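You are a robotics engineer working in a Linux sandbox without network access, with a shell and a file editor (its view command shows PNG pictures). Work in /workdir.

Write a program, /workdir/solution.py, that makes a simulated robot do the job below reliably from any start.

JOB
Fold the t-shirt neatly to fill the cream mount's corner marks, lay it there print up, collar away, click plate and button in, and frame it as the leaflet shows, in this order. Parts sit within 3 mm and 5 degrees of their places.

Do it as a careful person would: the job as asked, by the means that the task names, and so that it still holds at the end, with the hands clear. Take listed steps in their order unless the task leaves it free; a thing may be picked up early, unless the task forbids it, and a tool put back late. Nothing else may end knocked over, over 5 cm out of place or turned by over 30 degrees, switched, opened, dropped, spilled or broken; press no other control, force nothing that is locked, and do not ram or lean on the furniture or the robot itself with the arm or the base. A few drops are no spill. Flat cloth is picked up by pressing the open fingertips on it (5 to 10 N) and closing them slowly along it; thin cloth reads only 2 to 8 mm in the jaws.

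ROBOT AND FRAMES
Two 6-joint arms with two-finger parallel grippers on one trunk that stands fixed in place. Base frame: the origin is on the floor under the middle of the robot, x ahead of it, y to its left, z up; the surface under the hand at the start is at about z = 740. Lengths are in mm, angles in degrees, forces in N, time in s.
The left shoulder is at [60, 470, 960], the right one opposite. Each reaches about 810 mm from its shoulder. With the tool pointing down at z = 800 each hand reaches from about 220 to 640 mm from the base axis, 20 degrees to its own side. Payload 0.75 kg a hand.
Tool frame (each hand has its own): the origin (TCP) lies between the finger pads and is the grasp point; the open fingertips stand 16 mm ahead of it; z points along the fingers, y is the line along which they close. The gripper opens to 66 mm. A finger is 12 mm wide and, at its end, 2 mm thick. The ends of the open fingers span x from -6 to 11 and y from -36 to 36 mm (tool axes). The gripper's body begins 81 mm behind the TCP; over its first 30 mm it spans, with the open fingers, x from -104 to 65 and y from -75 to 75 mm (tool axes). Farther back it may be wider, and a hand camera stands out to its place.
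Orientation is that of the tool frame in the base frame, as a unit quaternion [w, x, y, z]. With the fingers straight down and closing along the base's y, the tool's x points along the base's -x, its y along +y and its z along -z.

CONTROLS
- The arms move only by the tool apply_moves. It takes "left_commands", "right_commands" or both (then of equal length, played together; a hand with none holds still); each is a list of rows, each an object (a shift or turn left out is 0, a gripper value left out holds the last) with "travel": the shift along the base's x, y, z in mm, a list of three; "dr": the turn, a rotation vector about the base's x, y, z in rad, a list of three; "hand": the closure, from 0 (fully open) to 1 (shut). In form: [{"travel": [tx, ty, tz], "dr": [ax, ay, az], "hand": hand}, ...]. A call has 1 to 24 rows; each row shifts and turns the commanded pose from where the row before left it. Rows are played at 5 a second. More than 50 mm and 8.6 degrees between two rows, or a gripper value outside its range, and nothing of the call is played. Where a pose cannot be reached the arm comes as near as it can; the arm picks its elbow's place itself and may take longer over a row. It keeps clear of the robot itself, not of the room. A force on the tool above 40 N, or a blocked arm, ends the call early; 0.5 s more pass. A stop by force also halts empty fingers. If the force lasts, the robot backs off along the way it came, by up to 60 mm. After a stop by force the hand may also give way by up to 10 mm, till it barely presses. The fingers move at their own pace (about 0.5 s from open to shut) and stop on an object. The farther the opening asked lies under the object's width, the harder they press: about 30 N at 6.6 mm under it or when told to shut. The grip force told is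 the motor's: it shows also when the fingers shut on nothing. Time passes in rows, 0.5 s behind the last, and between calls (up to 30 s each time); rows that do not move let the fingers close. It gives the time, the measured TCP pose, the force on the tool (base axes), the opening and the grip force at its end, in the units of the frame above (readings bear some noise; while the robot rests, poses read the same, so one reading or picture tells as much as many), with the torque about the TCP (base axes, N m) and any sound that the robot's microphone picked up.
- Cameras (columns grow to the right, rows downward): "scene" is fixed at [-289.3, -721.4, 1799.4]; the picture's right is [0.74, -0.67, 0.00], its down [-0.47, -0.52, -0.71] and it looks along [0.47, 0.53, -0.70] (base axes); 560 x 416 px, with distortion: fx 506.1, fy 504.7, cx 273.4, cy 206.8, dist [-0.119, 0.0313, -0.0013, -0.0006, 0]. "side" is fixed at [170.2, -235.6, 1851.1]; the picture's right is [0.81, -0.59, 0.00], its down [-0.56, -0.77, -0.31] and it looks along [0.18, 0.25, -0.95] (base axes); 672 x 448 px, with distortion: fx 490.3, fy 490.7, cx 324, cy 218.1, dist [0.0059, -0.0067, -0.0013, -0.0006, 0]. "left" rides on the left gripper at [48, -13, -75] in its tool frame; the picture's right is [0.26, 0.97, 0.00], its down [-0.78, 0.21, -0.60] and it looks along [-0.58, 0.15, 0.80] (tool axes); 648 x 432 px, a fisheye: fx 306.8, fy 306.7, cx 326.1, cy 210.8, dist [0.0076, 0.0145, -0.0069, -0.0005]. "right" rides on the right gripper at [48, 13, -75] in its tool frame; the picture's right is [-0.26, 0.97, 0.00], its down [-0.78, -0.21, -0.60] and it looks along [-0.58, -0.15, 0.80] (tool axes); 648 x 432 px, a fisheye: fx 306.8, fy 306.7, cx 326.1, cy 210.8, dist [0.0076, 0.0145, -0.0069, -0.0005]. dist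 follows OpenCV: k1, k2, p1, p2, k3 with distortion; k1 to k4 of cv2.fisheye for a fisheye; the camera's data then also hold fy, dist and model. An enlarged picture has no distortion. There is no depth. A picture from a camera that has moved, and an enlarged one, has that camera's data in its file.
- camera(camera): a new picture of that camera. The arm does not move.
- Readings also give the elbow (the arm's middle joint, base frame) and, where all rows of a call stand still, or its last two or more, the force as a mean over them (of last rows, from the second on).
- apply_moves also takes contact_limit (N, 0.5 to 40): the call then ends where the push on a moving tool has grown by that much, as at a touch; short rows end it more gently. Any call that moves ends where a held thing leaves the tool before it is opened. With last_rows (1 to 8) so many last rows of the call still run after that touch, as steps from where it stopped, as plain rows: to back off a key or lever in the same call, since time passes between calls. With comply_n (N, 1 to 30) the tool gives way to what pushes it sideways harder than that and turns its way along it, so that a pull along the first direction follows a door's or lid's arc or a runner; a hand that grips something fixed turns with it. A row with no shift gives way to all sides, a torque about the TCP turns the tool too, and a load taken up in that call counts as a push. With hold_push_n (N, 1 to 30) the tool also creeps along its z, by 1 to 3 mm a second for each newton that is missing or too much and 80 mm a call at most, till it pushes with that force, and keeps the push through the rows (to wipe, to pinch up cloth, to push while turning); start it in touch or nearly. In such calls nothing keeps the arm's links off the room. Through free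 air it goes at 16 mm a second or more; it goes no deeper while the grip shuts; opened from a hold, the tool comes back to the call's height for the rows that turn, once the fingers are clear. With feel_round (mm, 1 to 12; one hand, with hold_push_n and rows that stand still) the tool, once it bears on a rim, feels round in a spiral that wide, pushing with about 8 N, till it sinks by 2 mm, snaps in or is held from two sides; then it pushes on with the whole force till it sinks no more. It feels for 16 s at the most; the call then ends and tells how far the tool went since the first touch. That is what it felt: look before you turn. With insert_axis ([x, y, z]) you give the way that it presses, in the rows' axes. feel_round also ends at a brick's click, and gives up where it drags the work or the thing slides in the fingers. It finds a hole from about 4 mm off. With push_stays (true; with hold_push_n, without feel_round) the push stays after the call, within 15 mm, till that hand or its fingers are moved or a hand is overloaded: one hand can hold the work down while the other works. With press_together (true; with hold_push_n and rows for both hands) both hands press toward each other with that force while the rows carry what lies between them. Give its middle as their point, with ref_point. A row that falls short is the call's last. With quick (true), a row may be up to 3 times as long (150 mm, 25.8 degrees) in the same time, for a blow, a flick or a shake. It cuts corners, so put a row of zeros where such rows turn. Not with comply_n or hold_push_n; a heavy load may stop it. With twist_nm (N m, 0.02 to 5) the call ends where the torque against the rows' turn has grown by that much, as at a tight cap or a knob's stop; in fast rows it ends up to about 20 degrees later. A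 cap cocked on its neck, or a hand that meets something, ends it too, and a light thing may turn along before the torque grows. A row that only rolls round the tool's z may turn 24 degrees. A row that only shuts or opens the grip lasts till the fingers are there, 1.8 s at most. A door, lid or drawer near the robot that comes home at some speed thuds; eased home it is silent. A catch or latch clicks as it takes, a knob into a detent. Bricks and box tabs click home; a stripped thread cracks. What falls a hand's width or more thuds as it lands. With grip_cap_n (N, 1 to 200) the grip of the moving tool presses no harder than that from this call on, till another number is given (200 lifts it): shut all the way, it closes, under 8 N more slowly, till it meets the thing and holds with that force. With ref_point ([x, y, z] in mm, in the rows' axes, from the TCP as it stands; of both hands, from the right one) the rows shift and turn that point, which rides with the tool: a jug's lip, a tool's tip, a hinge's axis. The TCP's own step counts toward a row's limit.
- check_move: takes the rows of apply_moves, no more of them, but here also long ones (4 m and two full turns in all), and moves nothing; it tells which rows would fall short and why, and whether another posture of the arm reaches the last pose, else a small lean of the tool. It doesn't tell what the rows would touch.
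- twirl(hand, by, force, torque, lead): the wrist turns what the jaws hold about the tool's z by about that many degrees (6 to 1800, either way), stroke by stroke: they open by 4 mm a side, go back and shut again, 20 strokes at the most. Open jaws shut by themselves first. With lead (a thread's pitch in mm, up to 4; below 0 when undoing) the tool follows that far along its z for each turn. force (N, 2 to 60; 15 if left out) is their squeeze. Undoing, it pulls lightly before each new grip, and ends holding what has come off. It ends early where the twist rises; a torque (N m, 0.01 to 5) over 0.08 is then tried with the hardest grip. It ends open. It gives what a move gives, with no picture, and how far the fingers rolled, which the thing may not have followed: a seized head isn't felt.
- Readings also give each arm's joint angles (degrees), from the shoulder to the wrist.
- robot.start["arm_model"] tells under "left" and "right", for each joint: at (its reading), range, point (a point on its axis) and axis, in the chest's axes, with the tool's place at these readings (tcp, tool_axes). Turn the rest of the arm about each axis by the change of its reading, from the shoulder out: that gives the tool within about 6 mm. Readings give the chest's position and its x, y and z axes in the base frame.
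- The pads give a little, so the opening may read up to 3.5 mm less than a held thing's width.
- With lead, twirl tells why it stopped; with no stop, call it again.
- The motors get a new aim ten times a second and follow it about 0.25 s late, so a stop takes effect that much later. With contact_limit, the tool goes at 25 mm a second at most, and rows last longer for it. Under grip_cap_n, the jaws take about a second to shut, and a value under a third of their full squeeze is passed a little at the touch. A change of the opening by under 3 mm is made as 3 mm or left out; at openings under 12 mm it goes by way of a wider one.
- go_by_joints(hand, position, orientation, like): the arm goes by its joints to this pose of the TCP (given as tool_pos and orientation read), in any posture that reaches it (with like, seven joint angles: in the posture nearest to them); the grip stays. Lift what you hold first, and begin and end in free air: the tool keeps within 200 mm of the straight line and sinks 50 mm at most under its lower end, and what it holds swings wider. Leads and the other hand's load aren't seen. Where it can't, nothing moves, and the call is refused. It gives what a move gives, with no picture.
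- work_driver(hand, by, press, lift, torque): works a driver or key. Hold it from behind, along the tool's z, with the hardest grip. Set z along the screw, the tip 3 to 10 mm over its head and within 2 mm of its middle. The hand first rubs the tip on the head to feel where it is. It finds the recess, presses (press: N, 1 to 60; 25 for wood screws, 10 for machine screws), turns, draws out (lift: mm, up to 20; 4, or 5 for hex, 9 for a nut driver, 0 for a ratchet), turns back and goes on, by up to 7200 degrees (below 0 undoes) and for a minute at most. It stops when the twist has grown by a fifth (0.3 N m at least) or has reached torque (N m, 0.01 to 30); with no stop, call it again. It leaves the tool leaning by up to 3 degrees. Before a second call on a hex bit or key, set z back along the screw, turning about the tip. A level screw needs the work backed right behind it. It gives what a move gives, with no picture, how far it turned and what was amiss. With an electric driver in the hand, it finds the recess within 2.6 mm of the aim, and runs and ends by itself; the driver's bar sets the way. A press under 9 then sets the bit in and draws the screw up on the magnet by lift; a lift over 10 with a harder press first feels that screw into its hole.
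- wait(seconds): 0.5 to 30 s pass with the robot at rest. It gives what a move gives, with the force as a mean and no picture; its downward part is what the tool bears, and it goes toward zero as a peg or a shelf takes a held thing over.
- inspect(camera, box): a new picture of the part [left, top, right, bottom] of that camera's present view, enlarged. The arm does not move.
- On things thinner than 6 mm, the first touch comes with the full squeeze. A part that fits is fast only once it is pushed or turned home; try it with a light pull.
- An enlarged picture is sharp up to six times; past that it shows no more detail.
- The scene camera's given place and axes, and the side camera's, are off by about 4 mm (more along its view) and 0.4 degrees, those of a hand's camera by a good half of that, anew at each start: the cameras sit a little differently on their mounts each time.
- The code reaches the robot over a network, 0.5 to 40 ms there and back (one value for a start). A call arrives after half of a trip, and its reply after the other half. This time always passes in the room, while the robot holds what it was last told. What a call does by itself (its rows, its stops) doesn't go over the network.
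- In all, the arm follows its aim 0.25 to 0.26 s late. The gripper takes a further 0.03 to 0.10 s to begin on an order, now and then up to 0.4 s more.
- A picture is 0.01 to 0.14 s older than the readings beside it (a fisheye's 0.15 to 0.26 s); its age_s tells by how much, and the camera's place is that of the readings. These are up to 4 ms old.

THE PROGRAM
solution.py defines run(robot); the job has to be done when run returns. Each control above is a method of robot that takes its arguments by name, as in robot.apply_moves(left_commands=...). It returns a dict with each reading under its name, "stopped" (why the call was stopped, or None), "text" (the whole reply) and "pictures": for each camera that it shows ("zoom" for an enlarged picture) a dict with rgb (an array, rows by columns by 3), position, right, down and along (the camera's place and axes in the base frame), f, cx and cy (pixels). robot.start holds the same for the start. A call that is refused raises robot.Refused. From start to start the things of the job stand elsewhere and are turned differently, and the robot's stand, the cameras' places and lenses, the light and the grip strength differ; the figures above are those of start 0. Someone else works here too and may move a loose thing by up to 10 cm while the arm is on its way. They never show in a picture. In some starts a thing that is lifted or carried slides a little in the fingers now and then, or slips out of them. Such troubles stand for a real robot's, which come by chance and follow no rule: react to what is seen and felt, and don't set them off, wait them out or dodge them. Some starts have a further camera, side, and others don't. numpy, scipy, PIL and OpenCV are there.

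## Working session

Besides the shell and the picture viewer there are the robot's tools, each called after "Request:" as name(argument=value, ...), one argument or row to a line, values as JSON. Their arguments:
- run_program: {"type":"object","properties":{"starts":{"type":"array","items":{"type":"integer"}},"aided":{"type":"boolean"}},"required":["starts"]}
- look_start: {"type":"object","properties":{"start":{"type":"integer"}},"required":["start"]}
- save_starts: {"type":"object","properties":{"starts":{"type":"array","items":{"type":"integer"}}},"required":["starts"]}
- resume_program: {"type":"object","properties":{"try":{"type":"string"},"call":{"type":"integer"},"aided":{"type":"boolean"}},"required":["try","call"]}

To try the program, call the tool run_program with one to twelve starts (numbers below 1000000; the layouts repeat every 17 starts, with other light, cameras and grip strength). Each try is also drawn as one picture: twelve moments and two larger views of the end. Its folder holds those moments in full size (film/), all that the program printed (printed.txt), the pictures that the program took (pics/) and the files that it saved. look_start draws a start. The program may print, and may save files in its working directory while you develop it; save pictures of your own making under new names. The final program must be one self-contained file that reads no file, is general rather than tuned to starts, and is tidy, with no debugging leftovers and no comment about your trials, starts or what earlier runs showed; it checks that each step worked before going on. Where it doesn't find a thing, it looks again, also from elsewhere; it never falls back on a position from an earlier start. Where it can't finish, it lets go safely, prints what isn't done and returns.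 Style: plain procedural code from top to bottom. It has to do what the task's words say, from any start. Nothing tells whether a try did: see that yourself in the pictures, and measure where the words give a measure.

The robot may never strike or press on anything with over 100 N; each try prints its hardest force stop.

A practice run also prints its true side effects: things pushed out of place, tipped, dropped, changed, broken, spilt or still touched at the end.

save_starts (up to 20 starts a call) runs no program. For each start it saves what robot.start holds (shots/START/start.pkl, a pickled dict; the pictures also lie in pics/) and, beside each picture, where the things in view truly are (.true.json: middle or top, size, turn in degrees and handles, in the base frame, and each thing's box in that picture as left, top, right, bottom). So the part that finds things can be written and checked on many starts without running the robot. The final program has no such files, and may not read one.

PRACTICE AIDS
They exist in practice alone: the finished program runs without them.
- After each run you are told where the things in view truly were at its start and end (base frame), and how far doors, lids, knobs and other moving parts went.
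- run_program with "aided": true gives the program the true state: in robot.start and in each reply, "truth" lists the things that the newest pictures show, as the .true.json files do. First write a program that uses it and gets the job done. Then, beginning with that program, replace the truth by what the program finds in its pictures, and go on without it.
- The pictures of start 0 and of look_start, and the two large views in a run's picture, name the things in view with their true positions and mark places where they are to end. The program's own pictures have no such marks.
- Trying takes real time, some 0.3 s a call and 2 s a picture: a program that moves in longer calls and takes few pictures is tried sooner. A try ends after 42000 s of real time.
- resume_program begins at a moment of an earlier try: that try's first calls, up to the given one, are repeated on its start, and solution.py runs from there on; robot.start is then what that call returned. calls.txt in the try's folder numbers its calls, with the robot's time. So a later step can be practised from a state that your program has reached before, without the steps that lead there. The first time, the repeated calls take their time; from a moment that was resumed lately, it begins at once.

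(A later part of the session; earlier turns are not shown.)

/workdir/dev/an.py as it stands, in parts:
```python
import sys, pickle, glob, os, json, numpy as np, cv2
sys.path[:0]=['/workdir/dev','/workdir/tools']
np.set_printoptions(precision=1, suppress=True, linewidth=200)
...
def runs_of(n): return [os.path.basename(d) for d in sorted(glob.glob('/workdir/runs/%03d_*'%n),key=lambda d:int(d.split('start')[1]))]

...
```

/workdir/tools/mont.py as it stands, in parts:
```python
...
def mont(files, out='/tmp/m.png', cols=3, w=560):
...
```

View /workdir/start0/pics/000_side.png

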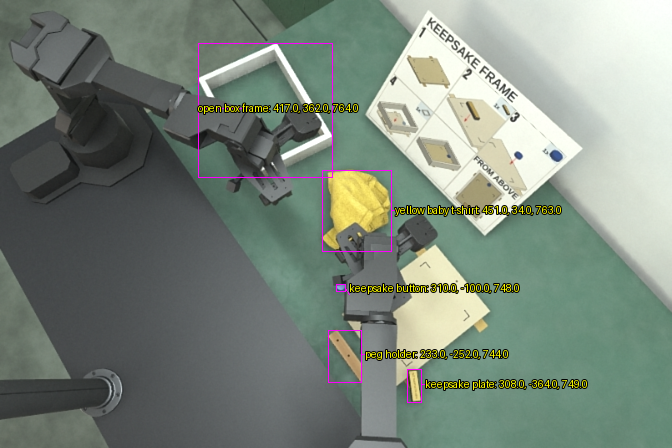

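```bash
cd /workdir; for s in 306 308 310; do W=150 tools/g 46 '^(\{|part|held|hole|placed|pressed|MISSED|stood|STUCK|unseen)|STOP' $s; done
```

```text
== 046_start306
{cap: 5, deeper: 0, peck: 3}
part button [-98.7 148.6 6.6] [-0. -0.] 55.8 TRUE tilt 0 err [ 1.3 1.6 -0.9]
held button [ 0.4 0.4 -9.9] [ 4.2 0. -10.4] [-0. -0.4 -0. ] TRUE tilt 0 err [ 0.5 1.9 -1.6]
held button [ 4.2 0. -10.4] [ 4.4 -0.9 -9.9] [-0. 0.2 -0. ] TRUE tilt 1 err [-0.8 2.6 -1.3]
hole [-0.2 1. ]
placed button (([-0.5, 0.2, -1.2]), 0.0, 117.1, np.float64(0.6), TRUE tilt 0 err [-0.5 1.3 -0.7])
part button [-177.4 -64.9 8.5] [ 0. -0.] 117.1 TRUE tilt 0 err [-0.4 1.1 -1. ]
held button [ 2.2 1.5 -8.1] [-0.1 -0.6 -7.4] [-0. -0.6 0. ] TRUE tilt 0 err [-0.4 2.6 -2. ]
stood [ 1.1 -1.5 -1.8]
part button [-139.6 -172.2 6.5] [-0. -0.] 87.6 TRUE tilt 0 err [-0.6 1.8 -2. ]
held button [ 1.3 -2. -9.9] [ 2.5 -0.8 -10.4] [-0. 0.1 0. ] TRUE tilt 5 err [ 0.9 1. -1.1]
held button [ 2.5 -0.8 -10.4] [ 2.3 -0.2 -9.9] [-0. -0.5 -0. ] TRUE tilt 5 err [-1.1 1.9 -1.9]
hole [-0.1 1.1]
placed button (([-0.9, 0.1, -0.8]), 0.0, 117.1, np.float64(0.3), TRUE tilt 0 err [ 0.1 1.1 -0.3])
part button [-177.7 -64.5 8.5] [ 0. -0.] 117.1 TRUE tilt 0 err [ 0.3 1.6 -1. ]
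held button [ 3.2 -0.1 -8.2] [ 1.1 -0.7 -7.3] [0. 0.4 0. ] TRUE tilt 0 err [-0.4 2.1 -1.1]
stood [ 1.4 -0. -1.4]
part button [-138.4 -170.7 6.6] [-0. -0.] 87.9 TRUE tilt 0 err [ 0.6 1.3 -1.9]
held button [ 1.1 -0. -9.4] [ 1.1 -0.8 -9.6] [ 0. 0.6 -0. ] TRUE tilt 16 err [ 1.4 1.9 -1.5]
held button [ 1.1 -0.8 -9.6] [ 1.5 -0.6 -9.7] [ 0. -0.2 -0. ] TRUE tilt 16 err [ 0.2 2.9 -1.3]
hole [-2.2 2.1]
placed button (([-1.9, 2.3, -1.1]), 0.0, 117.1, np.float64(0.6), TRUE tilt 0 err [-0.9 1.3 -0.6])
part plate [-100.7 -115.5 7.9] [-0. -3.9] -120.9 TRUE tilt 3 err [ 1.3 2.1 -0.6]
held plate [ 5.2 1.4 -8.1] [ 5.9 -0.3 -8.2] [-2. 0.2 -0.1] TRUE tilt 3 err [ 0.2 1.6 -1.3]
held plate [ 5.9 -0.3 -8.2] [ 5.5 -1. -7.2] [-1.5 -0.6 -0.1] TRUE tilt 1 err [-0.1 2. -1.3]
hole [1.9 1.9]
placed plate (([ 1.9, -1.5, -1.9]), 1.3, -91.4, 0, TRUE tilt 0 err [-0.1 1.7 -1.4])
part plate [-176. 34.3 8.6] [ 0.4 -1. ] -91.7 TRUE tilt 0 err [-1. 2.4 -0.9]
held plate [ 5. 1.6 -8.2] [ 1.2 -0.8 -8.2] [ 0.3 -0.2 0.1] TRUE tilt 1 err [-0.1 2.6 -1.3]
stood [-0.2 -0.3 -1.2]
part plate [ -60.3 -232.7 5.9] [0.1 0.9] -90.5 TRUE tilt 0 err [-0.3 -0.8 -1.6]
held plate [ 3.8 -0.5 -8.1] [ 3.7 -0.1 -8.7] [-0.7 0.2 0.3] TRUE tilt 1 err [ 0.1 -0.9 -1.6]
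held plate [ 3.7 -0.1 -8.7] [ 3.1 -0.3 -8.5] [-1.3 -0.1 0.2] TRUE tilt 1 err [-0.1 -0.1 -1.8]
hole [3.1 1.5]
held plate [ 3.1 -0.3 -8.5] [ 2.9 -0.3 -10.4] [-0.9 -0.7 -0. ] TRUE tilt 0 err [-0. -0.8 -1.4]
hole [2.7 2.5]
placed plate (([ 3.9, 3.4, -1.7]), 0.8, -91.5, 0, TRUE tilt 0 err [-0.1 -0.7 -1.2])
part plate [-173.1 39.9 7.1] [-0.1 -1.3] -91.6 TRUE tilt 0 err [-0.1 1.1 -2.4]
held plate [ 4.5 -1.1 -7.6] [ 3.6 -0.3 -8.9] [ 0.1 0.3 -0.1] TRUE tilt 0 err [ 0.5 2.7 -1.9]
hole [0.3 0.7]
placed plate (([0.3, 1.1, 0. ]), 0.6, -90.1, 0, TRUE tilt 0 err [ 0.3 2.2 -1.5])
pressed 17 [-0.2 -1.7 -0.6] 1
placed plate (([ 0.2, 1.1, -1.4]), 0.4, -90.3, 0, TRUE tilt 0 err [ 0.2 2.1 -0.9])
part button [-176.7 -61.7 8.6] [ 0. -0.] 117.1 TRUE tilt 0 err [-0.7 1.3 -0.9]
#447 {right: 3, grip_cap_n: 200}  t=563.9 | r [236, -305, 750] e[0.5, 0.5, 1.7] F[0, -1, -4] g31.3 [stopped in row 2 (right hand): the force on the to
MISSED 31.3
part button [-175.3 -58.5 7.6] [ 0. -0.] 117.4 TRUE tilt 0 err [-0.3 3.5 -1.9]
held button [ 3. -3.3 -9.6] [-8.5 -0.9 -6.4] [0. 9.9 0. ] TRUE tilt 13 err [-1.1 3.8 -3.1]
held button [-8.5 -0.9 -6.4] [-6.4 0.1 -8.3] [ 0. -6.2 -0. ] TRUE tilt 6 err [ 2. 1.3 -2.5]
hole [-0.3 -0.5]
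held button [-6.4 0.1 -8.3] [ -5.5 -0.2 -10. ] [ 0. -7.1 -0. ] TRUE tilt 8 err [ 2.2 0.9 -2.4]
hole [-0.2 -0.5]
stood [ 2. 0.6 -0.5]
part button [-140.3 -171.2 11. ] [-0. -0.] 88.5 TRUE tilt 14 err [-0.3 2.8 -2.5]
held button [-0.1 -1.7 -9.6] [ 4.1 -0.2 -10.6] [-0. -2.8 -0. ] TRUE tilt 8 err [-0.3 2.1 -1.6]
held button [ 4.1 -0.2 -10.6] [ 4.7 0.5 -10.7] [ 0. -2.4 0. ] TRUE tilt 9 err [ 0.5 0.8 -1.3]
hole [ 0. -0.3]
held button [ 4.7 0.5 -10.7] [ 4.6 0.2 -10.1] [-0. -0.8 -0. ] TRUE tilt 5 err [ 0.4 0.5 -1.9]
hole [ 0.4 -0.4]
stood [ 1. -0.1 -0.9]
part button [-134.3 -134.2 1.8] [-0. 0.] 95.9 TRUE tilt 29 err [ 4.7 38.8 -10.7]
MISSED 0.0
part button [-197.4 -60.7 1.3] [-0. 0.] 119.9 TRUE tilt 180 err [-10.4 12.3 -7.2]
MISSED 0.0
STUCK the button did not click in
STUCK the button did not click in
== 046_start308
{cap: 200, deeper: 0, peck: 1}
part button [-137. 218.3 9.5] [-0. -0.] 47.4 TRUE tilt 0 err [ 2. -2.7 2. ]
held button [ 0.1 2.1 -10.7] [-1.1 0.7 -9.9] [ 0. 0.2 -0. ] TRUE tilt 0 err [ 0.4 -1.1 0.8]
held button [-1.1 0.7 -9.9] [-0.4 0.6 -9.9] [0. 0.9 0. ] TRUE tilt 1 err [-1.4 -1.5 0.8]
hole [-2.3 -1. ]
placed button (([-4.4, -0.4, -1.4]), 0.0, 86.3, np.float64(0.7), TRUE tilt 0 err [-1.4 0.6 -0.9])
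part button [-181.1 -65.1 8.3] [-0. -0.] 86.6 TRUE tilt 0 err [-1.1 0.9 -1.2]
held button [ 0.5 -1.3 -9. ] [ 2.2 0.2 -10. ] [-0. -2.8 -0. ] TRUE tilt 0 err [-1.7 0.2 -2.3]
stood [-1.2 -0.9 1.7]
part button [-140.8 -172.2 8.8] [-0. -0.] 65.5 TRUE tilt 5 err [-1.8 -0.2 -3.7]
held button [ 1.3 -4.5 -10.1] [ 1.5 0.2 -12. ] [-0. -6. -0.] TRUE tilt 5 err [-0.8 0.8 -2.1]
held button [ 1.5 0.2 -12. ] [ 1.1 0.5 -12.1] [ 0. -1. 0.] TRUE tilt 2 err [-1.7 0.1 -1.2]
hole None
placed button (([-1.8, -3. , -0.4]), 0.0, 86.8, np.float64(0.1), TRUE tilt 0 err [-1.8 -1. 0.1])
part button [-179.4 -65.5 9. ] [-0. -0.] 86.8 TRUE tilt 0 err [-2.4 1.5 -0.5]
held button [-0. -2.7 -8.9] [ 0.6 0.2 -9.4] [-0. -2.6 -0. ] TRUE tilt 0 err [-2. 0.8 -1.9]
stood [ 0.3 -0.5 0. ]
part button [-139.1 -170.2 7.4] [-0. -0.] 65.8 TRUE tilt 5 err [-1.1 1.8 -5.1]
held button [ 0.7 -0.1 -10. ] [ 1.4 0. -12.8] [ 0. -6.9 0. ] TRUE tilt 5 err [-0.4 1.6 -2. ]
held button [ 1.4 0. -12.8] [ 0.9 0.3 -12.9] [-0. -0.5 -0. ] TRUE tilt 4 err [-1.2 0.5 -1.4]
hole None
placed button (([-2.5, -2.5, -1.7]), 0.0, 85.9, np.float64(0.9), TRUE tilt 0 err [-1.5 0.5 -1.2])
part plate [-192.4 123.9 9.6] [-0.3 -1.1] 50.6 TRUE tilt 0 err [ 0.6 -1.9 2.1]
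held plate [ 0.9 2.5 -9.4] [ 1.1 0.8 -9. ] [-0.2 0.2 -0.4] TRUE tilt 1 err [-0.4 -1.4 1.2]
held plate [ 1.1 0.8 -9. ] [ 1.1 0.3 -8.4] [-0.7 -0.1 -0.5] TRUE tilt 1 err [-1.2 -0.6 0.4]
hole [ 2.7 -4.4]
held plate [ 1.1 0.3 -8.4] [ 1.5 0.5 -10.9] [-0.6 -1.7 -0.2] TRUE tilt 0 err [-1.3 -1.6 0.5]
hole [-3.8 -9.5]
stood [-1.6 -0.5 -4.1]
part plate [ -59.1 -231.5 6.7] [-0.2 1. ] 89.5 TRUE tilt 0 err [ 0.9 0.4 -0.8]
held plate [ 4.3 0.5 -7.7] [ 3.3 0.8 -8.3] [ 0.3 -0. -0.3] TRUE tilt 0 err [-0.3 -0.4 -0.6]
stood [ 0.8 -0.4 -0.4]
part plate [ -58.3 -229.4 7.9] [-0.3 0.1] 89.9 TRUE tilt 0 err [0.7 0.6 0.4]
held plate [ 2.9 3.8 -9.6] [ 3.8 0.8 -10.3] [-0.4 -0.7 -0.3] TRUE tilt 0 err [-0. -1. -0.2]
held plate [ 3.8 0.8 -10.3] [ 3.9 0.8 -9.4] [-0.1 -0.1 -0.3] TRUE tilt 1 err [-0.4 -2.6 0.8]
hole None
held plate [ 3.9 0.8 -9.4] [ 3.9 0.7 -10.7] [-0.2 -0.6 -0. ] TRUE tilt 1 err [ 0.2 -2.2 1.1]
hole None
stood [-2.3 0. -1.5]
part plate [ -71.4 -229.4 4.7] [-35.5 0.3] 89.7 TRUE tilt 38 err [0.8 0.6 0.1]
held plate [ 4.2 -2.4 -7. ] [ 2.7 -0.3 -7.2] [-13.3 -1.4 -1. ] TRUE tilt 35 err [ 0.2 -0.7 0.1]
hole [-1.4 -1. ]
placed plate (([-1.6, -0.1, 0.4]), 1.5, -89.9, 0, TRUE tilt 0 err [-1.5 0.2 -1.1])
pressed 17 [ 2.9 -0.6 1.7] 1
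placed plate (([-1.1, 0. , -0.2]), 1.8, -90.1, 0, TRUE tilt 0 err [-1.2 0.3 0.3])
part button [-171.5 -73.8 8. ] [-0. -0.] 84.4 TRUE tilt 0 err [-0.5 1.2 -1.5]
held button [-0.2 -1.5 -9.8] [ -2.9 -0.1 -10.3] [-0. -3. -0.] TRUE tilt 3 err [-1.2 1.4 -2.8]
held button [ -2.9 -0.1 -10.3] [ 0.2 0.1 -12.8] [-0. -7.2 -0. ] TRUE tilt 12 err [ 1.6 -0.2 -1.5]
hole [1. 0.6]
held button [ 0.2 0.1 -12.8] [ 0.8 0.2 -13.5] [-0. -3.2 -0. ] TRUE tilt 17 err [ 2.6 0.9 -1.6]
hole [1. 0.7]
stood [-0.3 -1. -1.1]
part button [-140.8 -174.3 9.1] [-0. -0.] 65.1 TRUE tilt 5 err [-0.8 0.7 -2.4]
held button [ 1.3 -3.1 -9.9] [ 2. -0.1 -13.4] [-0. -7.8 0. ] TRUE tilt 5 err [-0.6 2.3 -2.1]
held button [ 2. -0.1 -13.4] [ 3.6 0.2 -14.9] [-0. -4.4 0. ] TRUE tilt 16 err [ 2.6 0.1 -1.3]
hole [1.8 0.7]
held button [ 3.6 0.2 -14.9] [ 3.9 -0. -15.9] [ 0. -3.3 0. ] TRUE tilt 15 err [ 2.8 0.8 -1.7]
hole [1.4 0.8]
stood [ 2.1 -1.6 -0.3]
part button [-140.7 -171.4 8.5] [-0. -0.] 65.6 TRUE tilt 5 err [-1.7 2.6 -4. ]
held button [ 1.2 -1.3 -10.2] [ 1.5 -0. -12.5] [-0. -6.3 0. ] TRUE tilt 5 err [-0.7 1.4 -1.5]
held button [ 1.5 -0. -12.5] [ 2.4 0.2 -13.5] [ 0. -4.3 0. ] TRUE tilt 15 err [ 2.4 0.7 -1. ]
hole [1.4 0.8]
held button [ 2.4 0.2 -13.5] [ 2.7 -0.1 -14.6] [ 0. -3.8 -0. ] TRUE tilt 16 err [ 3.3 0.4 -1.4]
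hole [1.4 0.7]
stood [-0.1 -0.7 -0.6]
part button [-139.1 -170.4 10.6] [-0. -0.] 66.0 TRUE tilt 5 err [ 0.9 1.6 -1.9]
held button [ 1.5 -0.8 -10.3] [ 2.6 -0.1 -11.6] [-0. -4.3 0. ] TRUE tilt 5 err [-0.8 0.7 -1.4]
held button [ 2.6 -0.1 -11.6] [ 3.4 0.4 -11.6] [-0. -2.1 -0. ] TRUE tilt 16 err [ 1.8 0.1 -0.4]
hole [1.1 0.9]
held button [ 3.4 0.4 -11.6] [ 1.7 0.2 -13.1] [ 0. -5.7 -0. ] TRUE tilt 16 err [ 2.9 0.2 -1.9]
hole [1.5 0.8]
stood [-0.9 -1.5 -1.4]
part button [-140.2 -171.5 9.2] [-0. -0.] 65.7 TRUE tilt 5 err [-0.2 0.5 -3.3]
held button [ -0.5 -1.3 -10.1] [ 1.9 0.1 -12.1] [-0. -4.9 0. ] TRUE tilt 5 err [-1.4 0.7 -1.1]
held button [ 1.9 0.1 -12.1] [ 2.4 0.1 -13.1] [-0. -4.7 -0. ] TRUE tilt 14 err [ 1.7 -0. -0.6]
hole [1.6 0.4]
held button [ 2.4 0.1 -13.1] [ 2.9 0.3 -14.5] [-0. -4.4 -0. ] TRUE tilt 15 err [ 3.1 0.7 -1.3]
hole [1.3 0.9]
stood [ 1.6 -3.5 -0.3]
STUCK the button did not click in
STUCK the button did not click in
== 046_start310
{cap: 5, deeper: 0, peck: 3}
part button [-192.5 261.4 10.2] [ 0. -0.] 122.5 TRUE tilt 0 err [0.5 1.4 2.7]
held button [ 1.5 -1.7 -10.6] [ 3.6 -0. -9.7] [-0. 2.3 0. ] TRUE tilt 2 err [-0.7 0. 0.8]
held button [ 3.6 -0. -9.7] [ 3.9 0.5 -9.6] [-0. 0.9 -0. ] TRUE tilt 3 err [-0.2 -0.4 0.5]
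hole [0.4 0.3]
placed button (([ 1.2, 0.3, -0.9]), 0.0, 66.4, np.float64(0.4), TRUE tilt 0 err [ 0.2 0.4 -0.4])
part button [-176.3 -63.9 9.2] [-0. -0.] 66.4 TRUE tilt 0 err [-0.3 1.1 -0.3]
#68 {right: 6, grip_cap_n: 5}  t=83.3 | r [337, -507, 749] e[0.8, 0.4, -0.1] F[-1, 1, 1] g33.3 [stopped in row 2 (right hand): the force on the tool p
#69 {right: 3, grip_cap_n: 200}  t=84.1 | r [340, -509, 752] e[2.8, -1.7, 2.5] F[-1, 0, 6] g29.1 [stopped in row 2 (right hand): the force on the tool
MISSED 29.1
part button [-176.9 -62.7 9.3] [-0. -0.] 66.4 TRUE tilt 0 err [ 0.1 1.3 -0.2]
held button [ 2.8 2.6 -8.2] [ 3.4 -0.2 -8. ] [ 0. 2.1 -0. ] TRUE tilt 5 err [ 0.1 -0.2 -0.2]
held button [ 3.4 -0.2 -8. ] [ 3.7 0.4 -8.1] [0. 0.7 0. ] TRUE tilt 5 err [-0. -0.3 -0.2]
hole [-2.9 2.3]
placed button (([-2.2, 1. , -0.9]), 0.0, 66.4, np.float64(0.3), TRUE tilt 0 err [ 0.8 0. -0.4])
part button [-178.8 -63.6 9.6] [-0. -0.] 66.4 TRUE tilt 0 err [1.2 0.4 0.1]
held button [ 3.7 0.9 -8.8] [ 2.8 0. -8.7] [-0. 1. -0.] TRUE tilt 4 err [ 0.4 0.1 -1. ]
stood [ 0.1 -0.1 -0.4]
part button [-140.5 -169.5 7.4] [-0. -0.] 49.5 TRUE tilt 1 err [ 0.5 -0.5 -1.1]
held button [ 2.3 0.3 -10. ] [ 4. -0.2 -10.5] [ 0. -1.8 -0. ] TRUE tilt 7 err [ 0.7 -0. -0.2]
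held button [ 4. -0.2 -10.5] [ 4. 0.5 -10.7] [0. 0.1 0. ] TRUE tilt 6 err [-0.2 0.5 -0.3]
hole [-4.8 0.8]
placed button (([-3.4, 0.9, -2.6]), 0.0, 65.9, np.float64(1.0), TRUE tilt 0 err [ 1.6 0.9 -2.1])
part plate [-36.4 188.5 6.7] [ 0.5 -1.4] -99.6 TRUE tilt 0 err [ 0.5 0.7 -0.8]
held plate [ 3.3 1.5 -8. ] [ 2.4 0.2 -9.9] [0.8 0.1 0. ] TRUE tilt 0 err [ 0.7 0.5 -1.1]
held plate [ 2.4 0.2 -9.9] [ 2.6 0.2 -7.9] [-0.3 -0.2 -0.2] TRUE tilt 1 err [-0.7 0.1 -0.9]
hole None
held plate [ 2.6 0.2 -7.9] [ 2.3 0.1 -6.5] [-0.8 1. -0.4] TRUE tilt 2 err [-0. 1. -0.2]
hole None
placed plate (([-4.3, -1. , -5.4]), 39.2, -91.6, 0, TRUE tilt 39 err [ 0. -0.1 0. ])
part plate [-181.2 34.1 4.1] [-36. 0.4] -91.5 TRUE tilt 39 err [ 0.1 0.1 -0.6]
held plate [ 4.2 6.9 -6.8] [ 5.5 0. -9.5] [-2.5 1. -0.3] TRUE tilt 11 err [-0.6 0.2 -0.6]
stood [-0.5 0.3 0.3]
part plate [ -60.3 -231.9 6.5] [-0.8 1.8] -89.7 TRUE tilt 0 err [ 0.8 -2.2 -1. ]
held plate [ 1.6 -0.3 -8.4] [ 1.1 -0.6 -9.7] [-0.6 0.7 -0.4] TRUE tilt 0 err [-0.5 -2.9 -0.1]
held plate [ 1.1 -0.6 -9.7] [ 1.4 -0.3 -9.6] [-1.2 0.1 -0.4] TRUE tilt 1 err [-0. -2.2 -1. ]
hole None
held plate [ 1.4 -0.3 -9.6] [ 1.3 -0.5 -8. ] [-1.9 -2.4 -0.2] TRUE tilt 2 err [ 0.1 -2.4 -1.1]
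hole None
placed plate (([-9.2, 0.6, -4.9]), 37.8, -90.0, 0, TRUE tilt 38 err [ 0. -1.3 0.4])
part plate [-186.9 37.6 5. ] [-36.3 -0.8] -90.0 TRUE tilt 38 err [-0.5 0.7 0.4]
held plate [ 4.5 4. -6.8] [ 4.1 2.4 -6.5] [25.2 -0.8 1.3] TRUE tilt 37 err [ 0.7 0.8 -0.8]
held plate [ 4.1 2.4 -6.5] [ 4.2 2.1 -6. ] [24.9 -0.9 1.6] TRUE tilt 25 err [ 0.6 0.2 -1.1]
hole [-0.1 0.2]
#455 {right: 5}  t=577.0 | r [393, -437, 757] e[-2.0, 5.6, -0.6] F[-5, -2, 5] g8.7 [stopped in row 2 (right hand): the held thing left the tool] STOP
STUCK the plate did not click in
STUCK the plate did not click in
```

```bash
cd /workdir; python3 - <<'E'
exec(open('/workdir/dev/an.py').read())
import sys; sys.path.insert(0,'/workdir/tools')
ims=[]
for run in runs_of(46):
    n=0
    for f in sorted(glob.glob(f'/workdir/runs/{run}/v_*_sightheld.png')):
        im=cv2.imread(f)
        if (im[...,0].astype(int)-im[...,1]>30).mean()>0.03:
            n+=1
            if n in (1,2):
                cv2.putText(im,run[-3:]+' '+f.split('/v_')[1][:3],(3,24),0,.8,(0,0,255),2); ims.append(im)
mont(ims,cols=6,w=260)
E
cat dev/an.py | head -70
```

```text
import sys, pickle, glob, os, json, numpy as np, cv2
sys.path[:0]=['/workdir/dev','/workdir/tools']
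np.set_printoptions(precision=1, suppress=True, linewidth=200)
from mont import mont
for f in ['/workdir/dev/base.py']+sorted(glob.glob('/workdir/dev/p_*.py')): exec(compile(open(f).read(),f,'exec'))
def shot(run,n):
    d=pickle.load(open(f'/workdir/runs/{run}/shots/{n}.pkl','rb'))
    c=d['cam']; c['rgb']=np.ascontiguousarray(cv2.imdecode(c['rgb'],1)[:,:,::-1]); c['_now']=d['now']; c['_name']=d['name']; c['_zoom']=d['zoom']; c['_truth']=d['truth']
    if 'S' in d:
        vars(S).update(d['S']); S.now=d['now']
        if 'tint' not in d['S']: S.tint=tints(run)
        if run.startswith('030'): recal(run)
        c=corrected(d['name'],c)
    return c
def ortho_(c,x0,x1,y0,y1,z,res=1.0):
    X,Y=np.meshgrid(np.arange(x1,x0,-res),np.arange(y1,y0,-res),indexing='ij')
    uv=project(c,np.stack([X,Y,X*0+z],-1)).astype(np.float32)
    return cv2.remap(c['rgb'],uv[...,0],uv[...,1],cv2.INTER_LINEAR)
def bgr(a): return np.ascontiguousarray(a[:,:,::-1])
def truth_of(s):
    th={}
    for f in glob.glob(f'/workdir/shots/{s%17}/pics/*.true.json'):
        for t in json.load(open(f))['things']: th[t['name'].split()[-1]]=t
    return th
def say(*a): print(*a)
def edges(shirt): return [[round(side_edge(shirt, s, side)) for s in (15, 100, 180, 255, 310)] for side in (1, -1)]
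def grid(im,x1,y1,res,step=50,col=(255,0,0)):
    im=im.copy()
    for x in range(int(x1//step)*step,int(x1-im.shape[0]*res),-step):
        r=int((x1-x)/res); cv2.line(im,(0,r),(8,r),col,1); cv2.putText(im,str(x),(9,r+4),0,.35,col,1)
    for y in range(int(y1//step)*step,int(y1-im.shape[1]*res),-step):
        c=int((y1-y)/res); cv2.line(im,(c,im.shape[0]-8),(c,im.shape[0]),col,1); cv2.putText(im,str(y),(c-10,im.shape[0]-11),0,.35,col,1)
    return im
def named(run,pat):
    return [int(os.path.basename(f).split('_')[1]) for f in sorted(glob.glob(f'/workdir/runs/{run}/v_*{pat}*.png'))]
def runs_of(n): return [os.path.basename(d) for d in sorted(glob.glob('/workdir/runs/%03d_*'%n),key=lambda d:int(d.split('start')[1]))]

def recal(run):
    s,S.mount=pickle.load(open(f'/workdir/runs/{run}/sight.pkl','rb')); S.arm_error={h:np.zeros(9) for h in HANDS}; S.lens_error={}; S.sent={}; S.aim={}; S.push={}; S.reading={}; S.sense={h:np.zeros(6) for h in HANDS}
    solve_errors([(n,int(p is not None),np.c_[E,np.eye(len(x),3)*(p is not None)] if n in HANDS else E,x-(0 if len(x)==6 else vec(0,0,1.2)),C) for n,p,E,x,C in s])
def named_shot(run,pat): return shot(run,named(run,pat)[0])
def named(run,pat):
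    return [int(os.path.basename(f).split('_')[1].split('.')[0]) for f in sorted(glob.glob(f'/workdir/runs/{run}/v_*_{pat}.png'))]
def plan_view(c,x0,x1,y0,y1,res,z=745,label=''):
    im=cv2.resize(bgr(ortho_(c,x0,x1,y0,y1,z,res/2)),None,fx=.5,fy=.5,interpolation=cv2.INTER_AREA)
    im=grid(im,x1,y1,res,200 if res>2.5 else 100 if res>1 else 50); cv2.putText(im,label,(40,14),0,.45,(0,0,255),1,cv2.LINE_AA); return im
def angles(hand, p, R):
    e, w, spare = posture(hand, p, R); az = bearing(hand, w); o = heading(az)
    up = np.degrees(np.arctan2((e - shoulder(hand)) @ o, (e - shoulder(hand))[2])); fore = np.arctan2((w - e) @ o, (w - e)[2])
    roll, pitch, spin = Rotation.from_matrix((about_up(az) @ turn([0, fore, 0])).T @ R).as_euler('ZYZ', degrees=True)
    return vec(az, up - ELBOW_SET, np.degrees(fore) - up + ELBOW_SET, roll, pitch, spin)
COL=[(200,0,0),(0,0,220),(0,150,0),(200,0,200),(0,160,200),(200,160,0),(0,0,0),(120,120,120),(90,0,120),(0,90,255),(120,60,0),(0,200,120)]
def scatter(x,y,c,xr=None,yr=None,title='',w=260,h=220):
    xr=xr or (min(x),max(x)+1e-9); yr=yr or (min(y),max(y)+1e-9); im=np.full((h,w,3),255,np.uint8)
    X=lambda v:int(5+(v-xr[0])/(xr[1]-xr[0])*(w-10)); Y=lambda v:int(h-5-(v-yr[0])/(yr[1]-yr[0])*(h-10))
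    for v in np.arange(np.ceil(yr[0]),yr[1]+.01,max(1,round((yr[1]-yr[0])/6))): cv2.line(im,(0,Y(v)),(w,Y(v)),(220,220,220)); cv2.putText(im,'%g'%v,(0,Y(v)),0,.3,(0,0,0))
    cv2.line(im,(X(0),0),(X(0),h),(220,220,220))
    for a,b,k in zip(x,y,c): cv2.circle(im,(X(a),Y(b)),1,COL[int(k)%12],-1)
    cv2.putText(im,'%s x %.0f..%.0f'%(title,*xr),(25,12),0,.4,(0,0,0)); cv2.rectangle(im,(0,0),(w-1,h-1),(0,0,0)); return im

_T={}
def start_cam(run,name):
    f=f'/workdir/runs/{run}/pics/000_{name}.png'; c=json.load(open(f[:-4]+'.json')); c={k:(np.array(v) if isinstance(v,list) else v) for k,v in c.items()}; c['rgb']=bgr(cv2.imread(f)); return c
def tints(run):
    if run not in _T: _T[run]={n:tint_of(start_cam(run,n)) for n in ('side','scene','left','right')}
    return _T[run]
MT={0:(410,-247),1:(510,-248),2:(510,-348),3:(460,-198),4:(510,-448),5:(460,-298),6:(460,-298),7:(460,-298),8:(460,-498),9:(510,-248),10:(510,-248),11:(510,-248),12:(460,-198),13:(460,-298),14:(560,-398),15:(460,-298),16:(510,-248)}Traceback (most recent call last):
  File "<stdin>", line 12, in <module>
  File "/workdir/tools/mont.py", line 11, in mont
    h=max(i.shape[0] for i in ims)
ValueError: max() iterable argument is empty
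```

View /tmp/m.png

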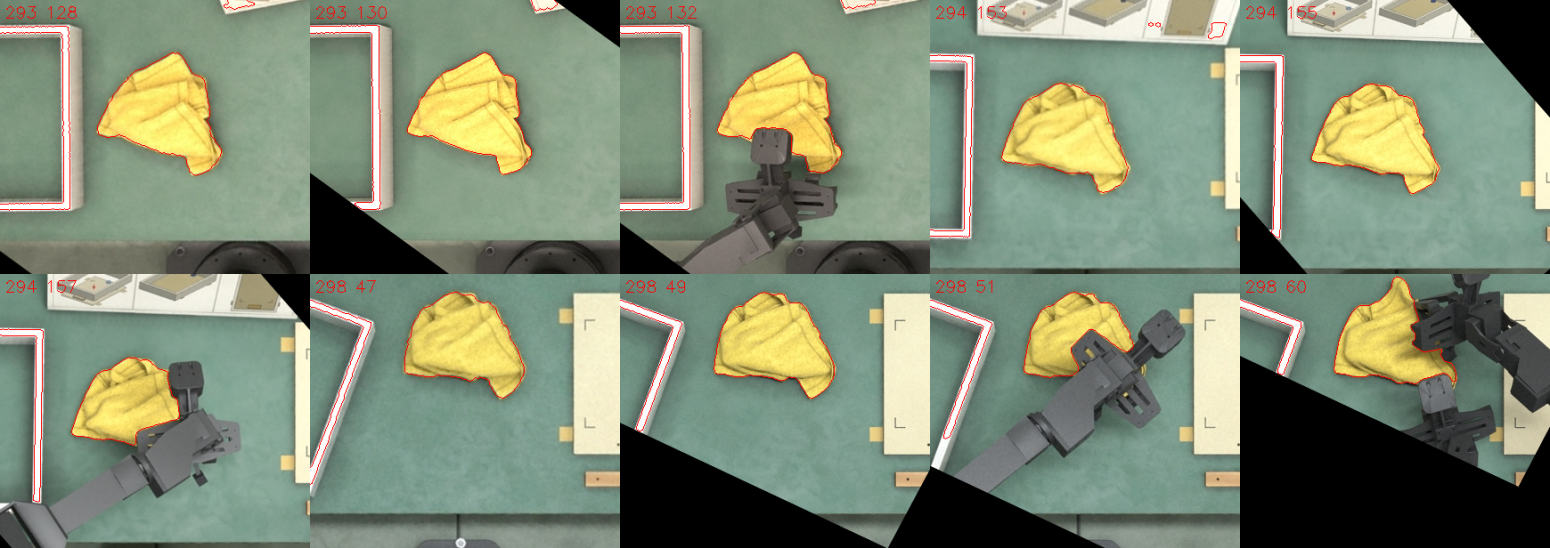

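```bash
cd /workdir; ls runs/046_start308/ | sed 's/v_[0-9]*_//' | sort | uniq -c; python3 - <<'E'
exec(open('/workdir/dev/an.py').read())
ims=[]
for run in runs_of(46):
    n=0
    for f in sorted(glob.glob(f'/workdir/runs/{run}/v_*_sightheld*.png')):
        im=cv2.imread(f)
        if (im[...,0].astype(int)-im[...,1]>15).mean()>0.01:
            n+=1
            if n in (1,2):
                im=im[:im.shape[1]]
                cv2.putText(im,run[-3:]+' '+f.split('/v_')[1][:3],(3,24),0,.8,(0,0,255),2); ims.append(im)
print(len(ims))
mont(ims,cols=6,w=260)
E
```

```text
      1 calls.txt
      1 film
      1 film.png
      1 log.txt
      1 pics
      1 printed.txt
      1 shots
     32 sightheld.png
     19 sightpart.png
      1 solution.py
      1 state
23
```

View /tmp/m.png

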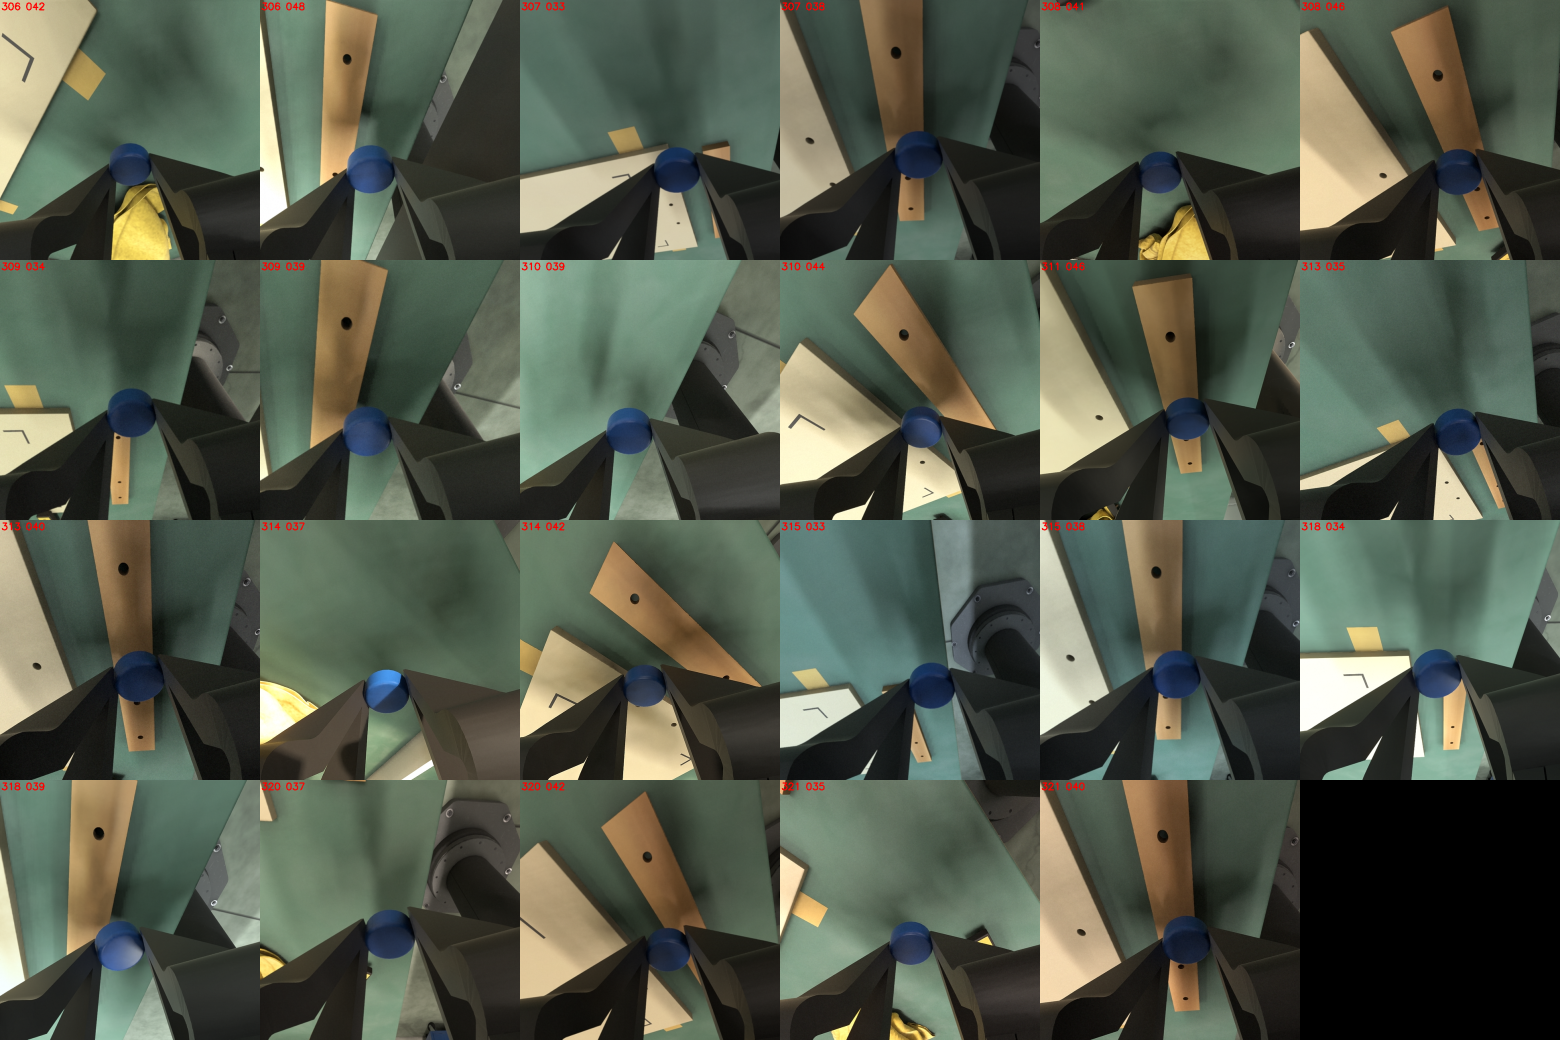

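```bash
cd /workdir; python3 - <<'E'
import re,glob
for d in sorted(glob.glob('runs/046_*')):
    L=open(d+'/log.txt').read().split('\n'); print(d[-3:],L[0])
    cur=None; name=None; tilt=None
    for i,l in enumerate(L):
        if l.startswith('held'): name=l.split()[1]; tilt=re.search(r'TRUE tilt (\d+)',l); tilt=tilt and tilt[1]
        if l.startswith('hole'): cur=[]; t0=tilt; n0=name
        if l.startswith('try') and cur is not None:
            v=[float(x) for x in re.findall(r'-?\d+\.\d*',l)]
            p=re.search(r'\| r \[(-?\d+), (-?\d+)',L[i-1]); cur.append((v,int(p[1])))
        if cur and l.startswith(('placed','held','stood','part')):
            onm = cur[0][1]>0
            MX={0:410,1:510,2:510,3:460,4:510,5:460,6:460,7:460,8:460,9:510,10:510,11:510,12:460,13:460,14:560,15:460,16:510}[int(d[-3:])%17]
            if cur[0][1]-MX>-150:
                z=[c[0][4] for c in cur]
                print('  ',n0,'tilt',t0,'ref %.1f'%z[0],'sunk',[round(z[0]-x,1) for x in z[1:]],'at',cur[-1][0][:2],'->',l[:6],re.sub(r'.*TRUE','',l)[:8] if l.startswith('placed') else '')
            cur=None
E
```

```text
306 {'cap': 5, 'deeper': 0, 'peck': 3}
   plate tilt 0 ref -1.9 sunk [-0.1, 0.0, 2.3, 5.9] at [0.1, 2.2] -> placed  tilt 0 
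   button tilt 6 ref 0.1 sunk [0.7, 0.8, 1.0, 1.0, 1.0, 1.3, 1.3, 1.5, 1.4, 1.6, 1.5, 2.0, 2.0, 1.9, 1.9, 2.0, 2.0, 2.1, 2.6] at [0.6, -2.3] -> held b 
   button tilt 8 ref -1.7 sunk [0.1, 0.1, 0.2, 0.6, 0.5, 0.5, 0.6, 0.6, 1.1, 1.3, 1.0, 1.4, 1.5, 1.6, 1.6, 1.9, 1.9, 2.1, 2.2] at [1.7, -0.8] -> stood  
   button tilt 9 ref 1.9 sunk [0.1, -0.2, 0.0, -0.1, 0.2, -0.3, 0.1, 0.0, 0.1, 0.0, -0.1, 0.0, 0.1, 0.1, -0.1, 0.0, 0.1, -0.1, 0.1] at [3.1, 0.1] -> held b 
   button tilt 5 ref 1.1 sunk [-0.1, -0.2, -0.2, -0.1, -0.1, -0.1, 0.0, -0.2, -0.1, -0.3, -0.2, -3.2, -0.2, -0.3, -0.4, -0.4, -0.3, -0.1, -0.2] at [-0.9, -1.3] -> stood  
307 {'cap': 5, 'deeper': 0, 'peck': 3}
   plate tilt 1 ref -1.0 sunk [5.5] at [-0.4, 0.3] -> placed  tilt 0 
   button tilt 13 ref 0.4 sunk [3.2] at [-3.6, -1.3] -> placed  tilt 0 
308 {'cap': 200, 'deeper': 0, 'peck': 1}
   plate tilt 35 ref -1.4 sunk [0.1, 0.2, 5.8] at [0.4, 1.4] -> placed  tilt 0 
   button tilt 12 ref 1.1 sunk [0.3, 0.2, 0.5, 0.5, 0.7, 0.9, 0.8, 1.0, 1.0, 1.1, 0.9, 1.3, 1.3, 1.6, 1.5, 1.5, 1.7, 1.8, 1.8] at [1.8, -1.4] -> held b 
   button tilt 17 ref -0.4 sunk [-0.2, 0.1, 0.2, 0.6, 0.5, 0.7, 0.7, 0.9, 1.0, 1.1, 1.3, 1.4, 1.4, 1.3, 1.6, 1.8, 1.4, 1.8, 1.8] at [1.9, 0.1] -> stood  
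   button tilt 16 ref -0.1 sunk [0.4, 0.3, 0.5, 0.3, 0.5, 0.8, 0.8, 0.8, 0.9, 1.0, 1.1, 1.0, 0.9, 0.9, 1.0, 1.2, 1.2, 1.1, 1.5] at [2.6, -1.2] -> held b 
   button tilt 15 ref -0.4 sunk [0.1, 0.3, 0.3, 0.3, 0.1, 0.3, 0.1, 0.2, 0.2, 0.0, 0.1, 0.1, 0.1, 0.1, 0.2, 0.4, 0.2, -0.2, 0.3] at [1.1, -1.7] -> stood  
   button tilt 15 ref 0.3 sunk [0.2, 0.3, 0.5, 0.3, 0.7, 0.7, 0.6, 0.6, 1.0, 1.0, 0.9, 1.1, 1.2, 1.0, 1.1, 1.5, 1.6, 1.3, 1.6] at [-0.9, -1.7] -> held b 
   button tilt 16 ref -0.2 sunk [0.3, 0.4, 0.3, 0.4, 0.7, 0.6, 0.8, 0.8, 1.0, 1.0, 1.2, 1.2, 1.4, 1.3, 1.4, 1.2, 1.7, 1.8, 1.6] at [2.0, -0.1] -> stood  
   button tilt 16 ref -0.4 sunk [0.1, 0.2, 0.4, 0.5, 0.6, 0.4, 0.8, 0.9, 0.9, 1.3, 1.2, 1.3, 1.3, 1.3, 1.4, 1.2, 1.4, 1.7, 1.7] at [1.8, -1.6] -> held b 
   button tilt 16 ref -0.6 sunk [0.2, 0.5, 0.4, 0.6, 0.7, 0.9, 1.1, 1.1, 1.2, 1.5, 1.4, 1.6, 1.6, 1.7, 1.6, 1.9, 2.1, 2.2, 2.0] at [2.3, -1.2] -> stood  
   button tilt 14 ref 0.6 sunk [0.1, 0.1, 0.1, 0.3, 0.7, 0.7, 0.8, 1.0, 1.1, 1.1, 1.1, 1.6, 1.5, 1.6, 1.8, 1.8, 2.0, 1.9, 2.1] at [2.0, -2.1] -> held b 
   button tilt 15 ref 0.1 sunk [0.5, 0.4, 0.6, 0.6, 1.0, 1.0, 1.3, 1.2, 1.4, 1.1, 1.7, 1.5, 1.0, 1.4, 1.4, 1.8, 1.9, 2.3, 2.0] at [1.3, -3.7] -> stood  
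309 {'cap': 5, 'deeper': -2, 'peck': 1}
   plate tilt 1 ref -0.9 sunk [5.1] at [-0.3, 0.3] -> placed  tilt 0 
   button tilt 16 ref -0.3 sunk [0.4, 0.7, 0.5, 0.7, 0.7, 0.9, 0.9, 0.9, 1.1, 1.3, 1.2, 1.3, 1.3, 1.5, 1.4, 1.7, 1.7, 1.8, 1.9] at [4.7, 0.8] -> held b 
   button tilt 16 ref -1.1 sunk [0.1, 0.4, 0.7, 1.0, 1.4, 1.4, 1.6, 1.1, 1.9, 1.6, 1.9, 2.2, 2.2, 2.4, 2.2, 2.3, 2.5, 2.9] at [0.2, -2.2] -> placed  tilt 5 
   button tilt 8 ref -2.0 sunk [0.3, 0.3, 0.3, 0.5, 0.5, 0.8, 0.6, 0.7, 1.2, 1.2, 1.0, 1.4, 1.2, 1.6, 1.4, 1.6, 1.5, 1.4, 1.8] at [2.1, -1.6] -> held b 
   button tilt 12 ref -1.0 sunk [0.3, 0.6, 0.7, 1.0, 0.9, 1.0, 0.4, 1.0, 1.1, 1.0, 1.4, 1.4, -2.2, 1.1, 1.6, 1.6, 1.3, 1.0, 1.5] at [2.8, -1.2] -> stood  
   button tilt 9 ref -1.3 sunk [0.1, 0.2, 0.6, 1.0, 0.6, 0.8, 0.8, 0.9, 0.7, 0.8, 0.6, 0.7, 0.9, 3.9] at [-1.0, 1.6] -> placed  tilt 0 
310 {'cap': 5, 'deeper': 0, 'peck': 3}
311 {'cap': 200, 'deeper': 0, 'peck': 3}
313 {'cap': 5, 'deeper': -2, 'peck': 1}
   plate tilt 1 ref -1.5 sunk [0.0, 0.3, 0.4, 0.4, 0.6, 0.7, 0.6, 0.8, 6.3] at [1.9, 1.2] -> placed  tilt 0 
   button tilt 176 ref -6.1 sunk [1.9, 2.3, 2.4, 2.4, 2.5, 2.3, 2.1, 2.1, 2.2, 2.3, 2.4, 2.3, 2.3, 2.3, 2.4, 2.6, 2.4, 2.4, 2.3] at [0.3, 0.7] -> held b 
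   button tilt 180 ref -6.3 sunk [2.3, 2.3, 2.2, 2.7] at [-1.6, 1.1] -> placed  tilt 18
   button tilt 177 ref -6.6 sunk [1.7, 2.0, 2.0, 2.2, 2.3, 2.2, 1.8, 2.2, 2.1, 2.2, 2.3, 2.2, 2.1, 2.1, 1.9, 2.0, 2.1, 2.1, 2.2] at [2.2, -1.4] -> held b 
   button tilt 173 ref -8.6 sunk [-0.1, -0.1, 0.1, 0.4, 0.1, -0.2, -0.2, 0.1, 0.1, -0.1, -0.3, -0.1, 0.1, 0.0, -0.2, 0.0, 0.2, 0.0, -0.2] at [2.4, -1.1] -> stood  
   button tilt 173 ref -5.6 sunk [1.2, 1.4, 1.5, 1.8, 1.5, 1.8, 2.3, 2.5, 2.6, 2.2, 2.4, 2.5, 2.2, 2.3, 2.4, 2.3, 2.2, 2.2, 2.6] at [2.4, -1.2] -> held b 
   button tilt 178 ref -7.0 sunk [1.4, 1.2, 1.4, 1.2, 1.4, 1.5, 1.2, 1.1, 1.1, 1.2, 1.2, 1.4, 1.0, 1.4, 1.2, 1.1, 1.2, 1.4, 1.1] at [3.4, 0.7] -> stood  
   button tilt 176 ref -4.9 sunk [2.0, 1.9, 3.0] at [0.0, 2.4] -> placed  tilt 18
   button tilt 178 ref -7.2 sunk [2.0, 1.9, 2.2, 2.3, 2.3, 2.0, 2.0, 2.2, 2.2, 1.3, 2.3, 2.2, 2.2, 2.0, 2.3, 2.3, 2.1, 2.1, 2.2] at [2.3, -1.7] -> held b 
   button tilt 178 ref -6.4 sunk [2.6, 2.6, 2.5, 2.4, 2.6, 2.7, 2.4, 2.4, 2.5, 2.6, 2.6, 2.7, 2.6, 2.9] at [-3.2, 0.7] -> placed  tilt 18
314 {'cap': 200, 'deeper': 0, 'peck': 3}
   button tilt 1 ref -1.4 sunk [6.0] at [-1.5, -1.3] -> placed  tilt 0 
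315 {'cap': 5, 'deeper': 0, 'peck': 3}
   plate tilt 1 ref -1.5 sunk [1.0, 1.0, 1.3, 5.6] at [-0.8, 1.1] -> placed  tilt 0 
   button tilt 13 ref 4.5 sunk [-0.3, -0.1, -0.4, -0.2, -0.4, -0.4, -0.3, -0.1, -0.4, 0.0, -0.2, -0.2, -0.2, 0.0, -0.2, 0.0, -0.1, 0.2, 0.1] at [0.8, -0.5] -> held b 
   button tilt 41 ref 1.8 sunk [0.4, 0.3, 0.3, 0.4, 0.4, 0.3, 0.3, 0.3, 0.4, 0.3, 0.3, 0.3, 0.3, 0.4, 0.3, 0.4, 0.2, 0.6, 0.3] at [1.2, -0.4] -> stood  
   button tilt 5 ref -1.1 sunk [0.3, 0.1, 0.1, 0.0, 0.3, 0.3, 0.2, 0.3, 0.4, 0.2, 0.6, 0.5, 0.3, 0.4, 0.4, 0.6, 0.7, 0.8, 0.7] at [2.2, -0.1] -> held b 
   button tilt 29 ref -0.4 sunk [-0.1, 0.0, 0.1, 0.3, 0.1, 0.3, 0.2, 0.2, 0.3, 0.4, 0.4, 0.4, 0.6, 1.2, 0.9, 3.4] at [-1.6, -1.0] -> placed  tilt 0 
318 {'cap': 5, 'deeper': 0, 'peck': 3}
320 {'cap': 200, 'deeper': 0, 'peck': 1}
   plate tilt 0 ref -0.6 sunk [5.0] at [-0.6, -1.2] -> placed  tilt 0 
   button tilt 131 ref -5.5 sunk [1.4, 1.3, 2.1, 2.2, 2.1, 2.3, 2.4, 2.5, 2.5, 3.0] at [1.7, 2.2] -> placed  tilt 18
   button tilt 170 ref -9.7 sunk [-0.2, -0.3, -0.4, -0.2, -0.5, -0.2, -0.6, -0.2, -0.3, -0.1, -0.3, -0.5, -0.2, -0.2, -0.1, -0.3, -0.2, -0.5, -0.3] at [1.5, -1.2] -> held b 
   button tilt 168 ref -7.7 sunk [0.0, 0.0, -0.2, 0.0, 0.0, 0.0, -0.1, -0.1, -0.2, -0.3, -0.3, 0.2, 0.0, -0.1, 0.1, 0.0, 0.0, -0.2, -0.2] at [2.7, -1.3] -> stood  
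   button tilt 171 ref -3.7 sunk [0.1, 0.1, 0.0, 0.6, 0.6, 0.6, 0.8, 1.1, 1.2, 1.0, 1.0, 1.0, 0.8, 1.1, 1.1, 1.0, 0.9, 1.0, 1.0] at [2.0, -1.6] -> held b 
   button tilt 152 ref -3.6 sunk [0.2, 1.2, 1.6, 2.1, 2.3, 1.9, 2.0, 1.8, 2.0, 2.1, 1.9, 2.1, 1.9, 2.0, 2.1, 2.1, 2.2, 2.0, 2.0] at [3.2, -1.7] -> stood  
   button tilt 171 ref -1.5 sunk [3.8] at [0.3, -0.4] -> placed  tilt 18
   button tilt 172 ref -4.3 sunk [4.4] at [2.2, -0.9] -> placed  tilt 18
321 {'cap': 5, 'deeper': -2, 'peck': 1}
   plate tilt 5 ref -1.9 sunk [0.5, 1.3, 3.2] at [0.6, 1.0] -> placed  tilt 0 
   button tilt 8 ref -1.5 sunk [-0.1, 0.9, 0.9, 3.9] at [-2.5, 0.4] -> placed  tilt 0 
```

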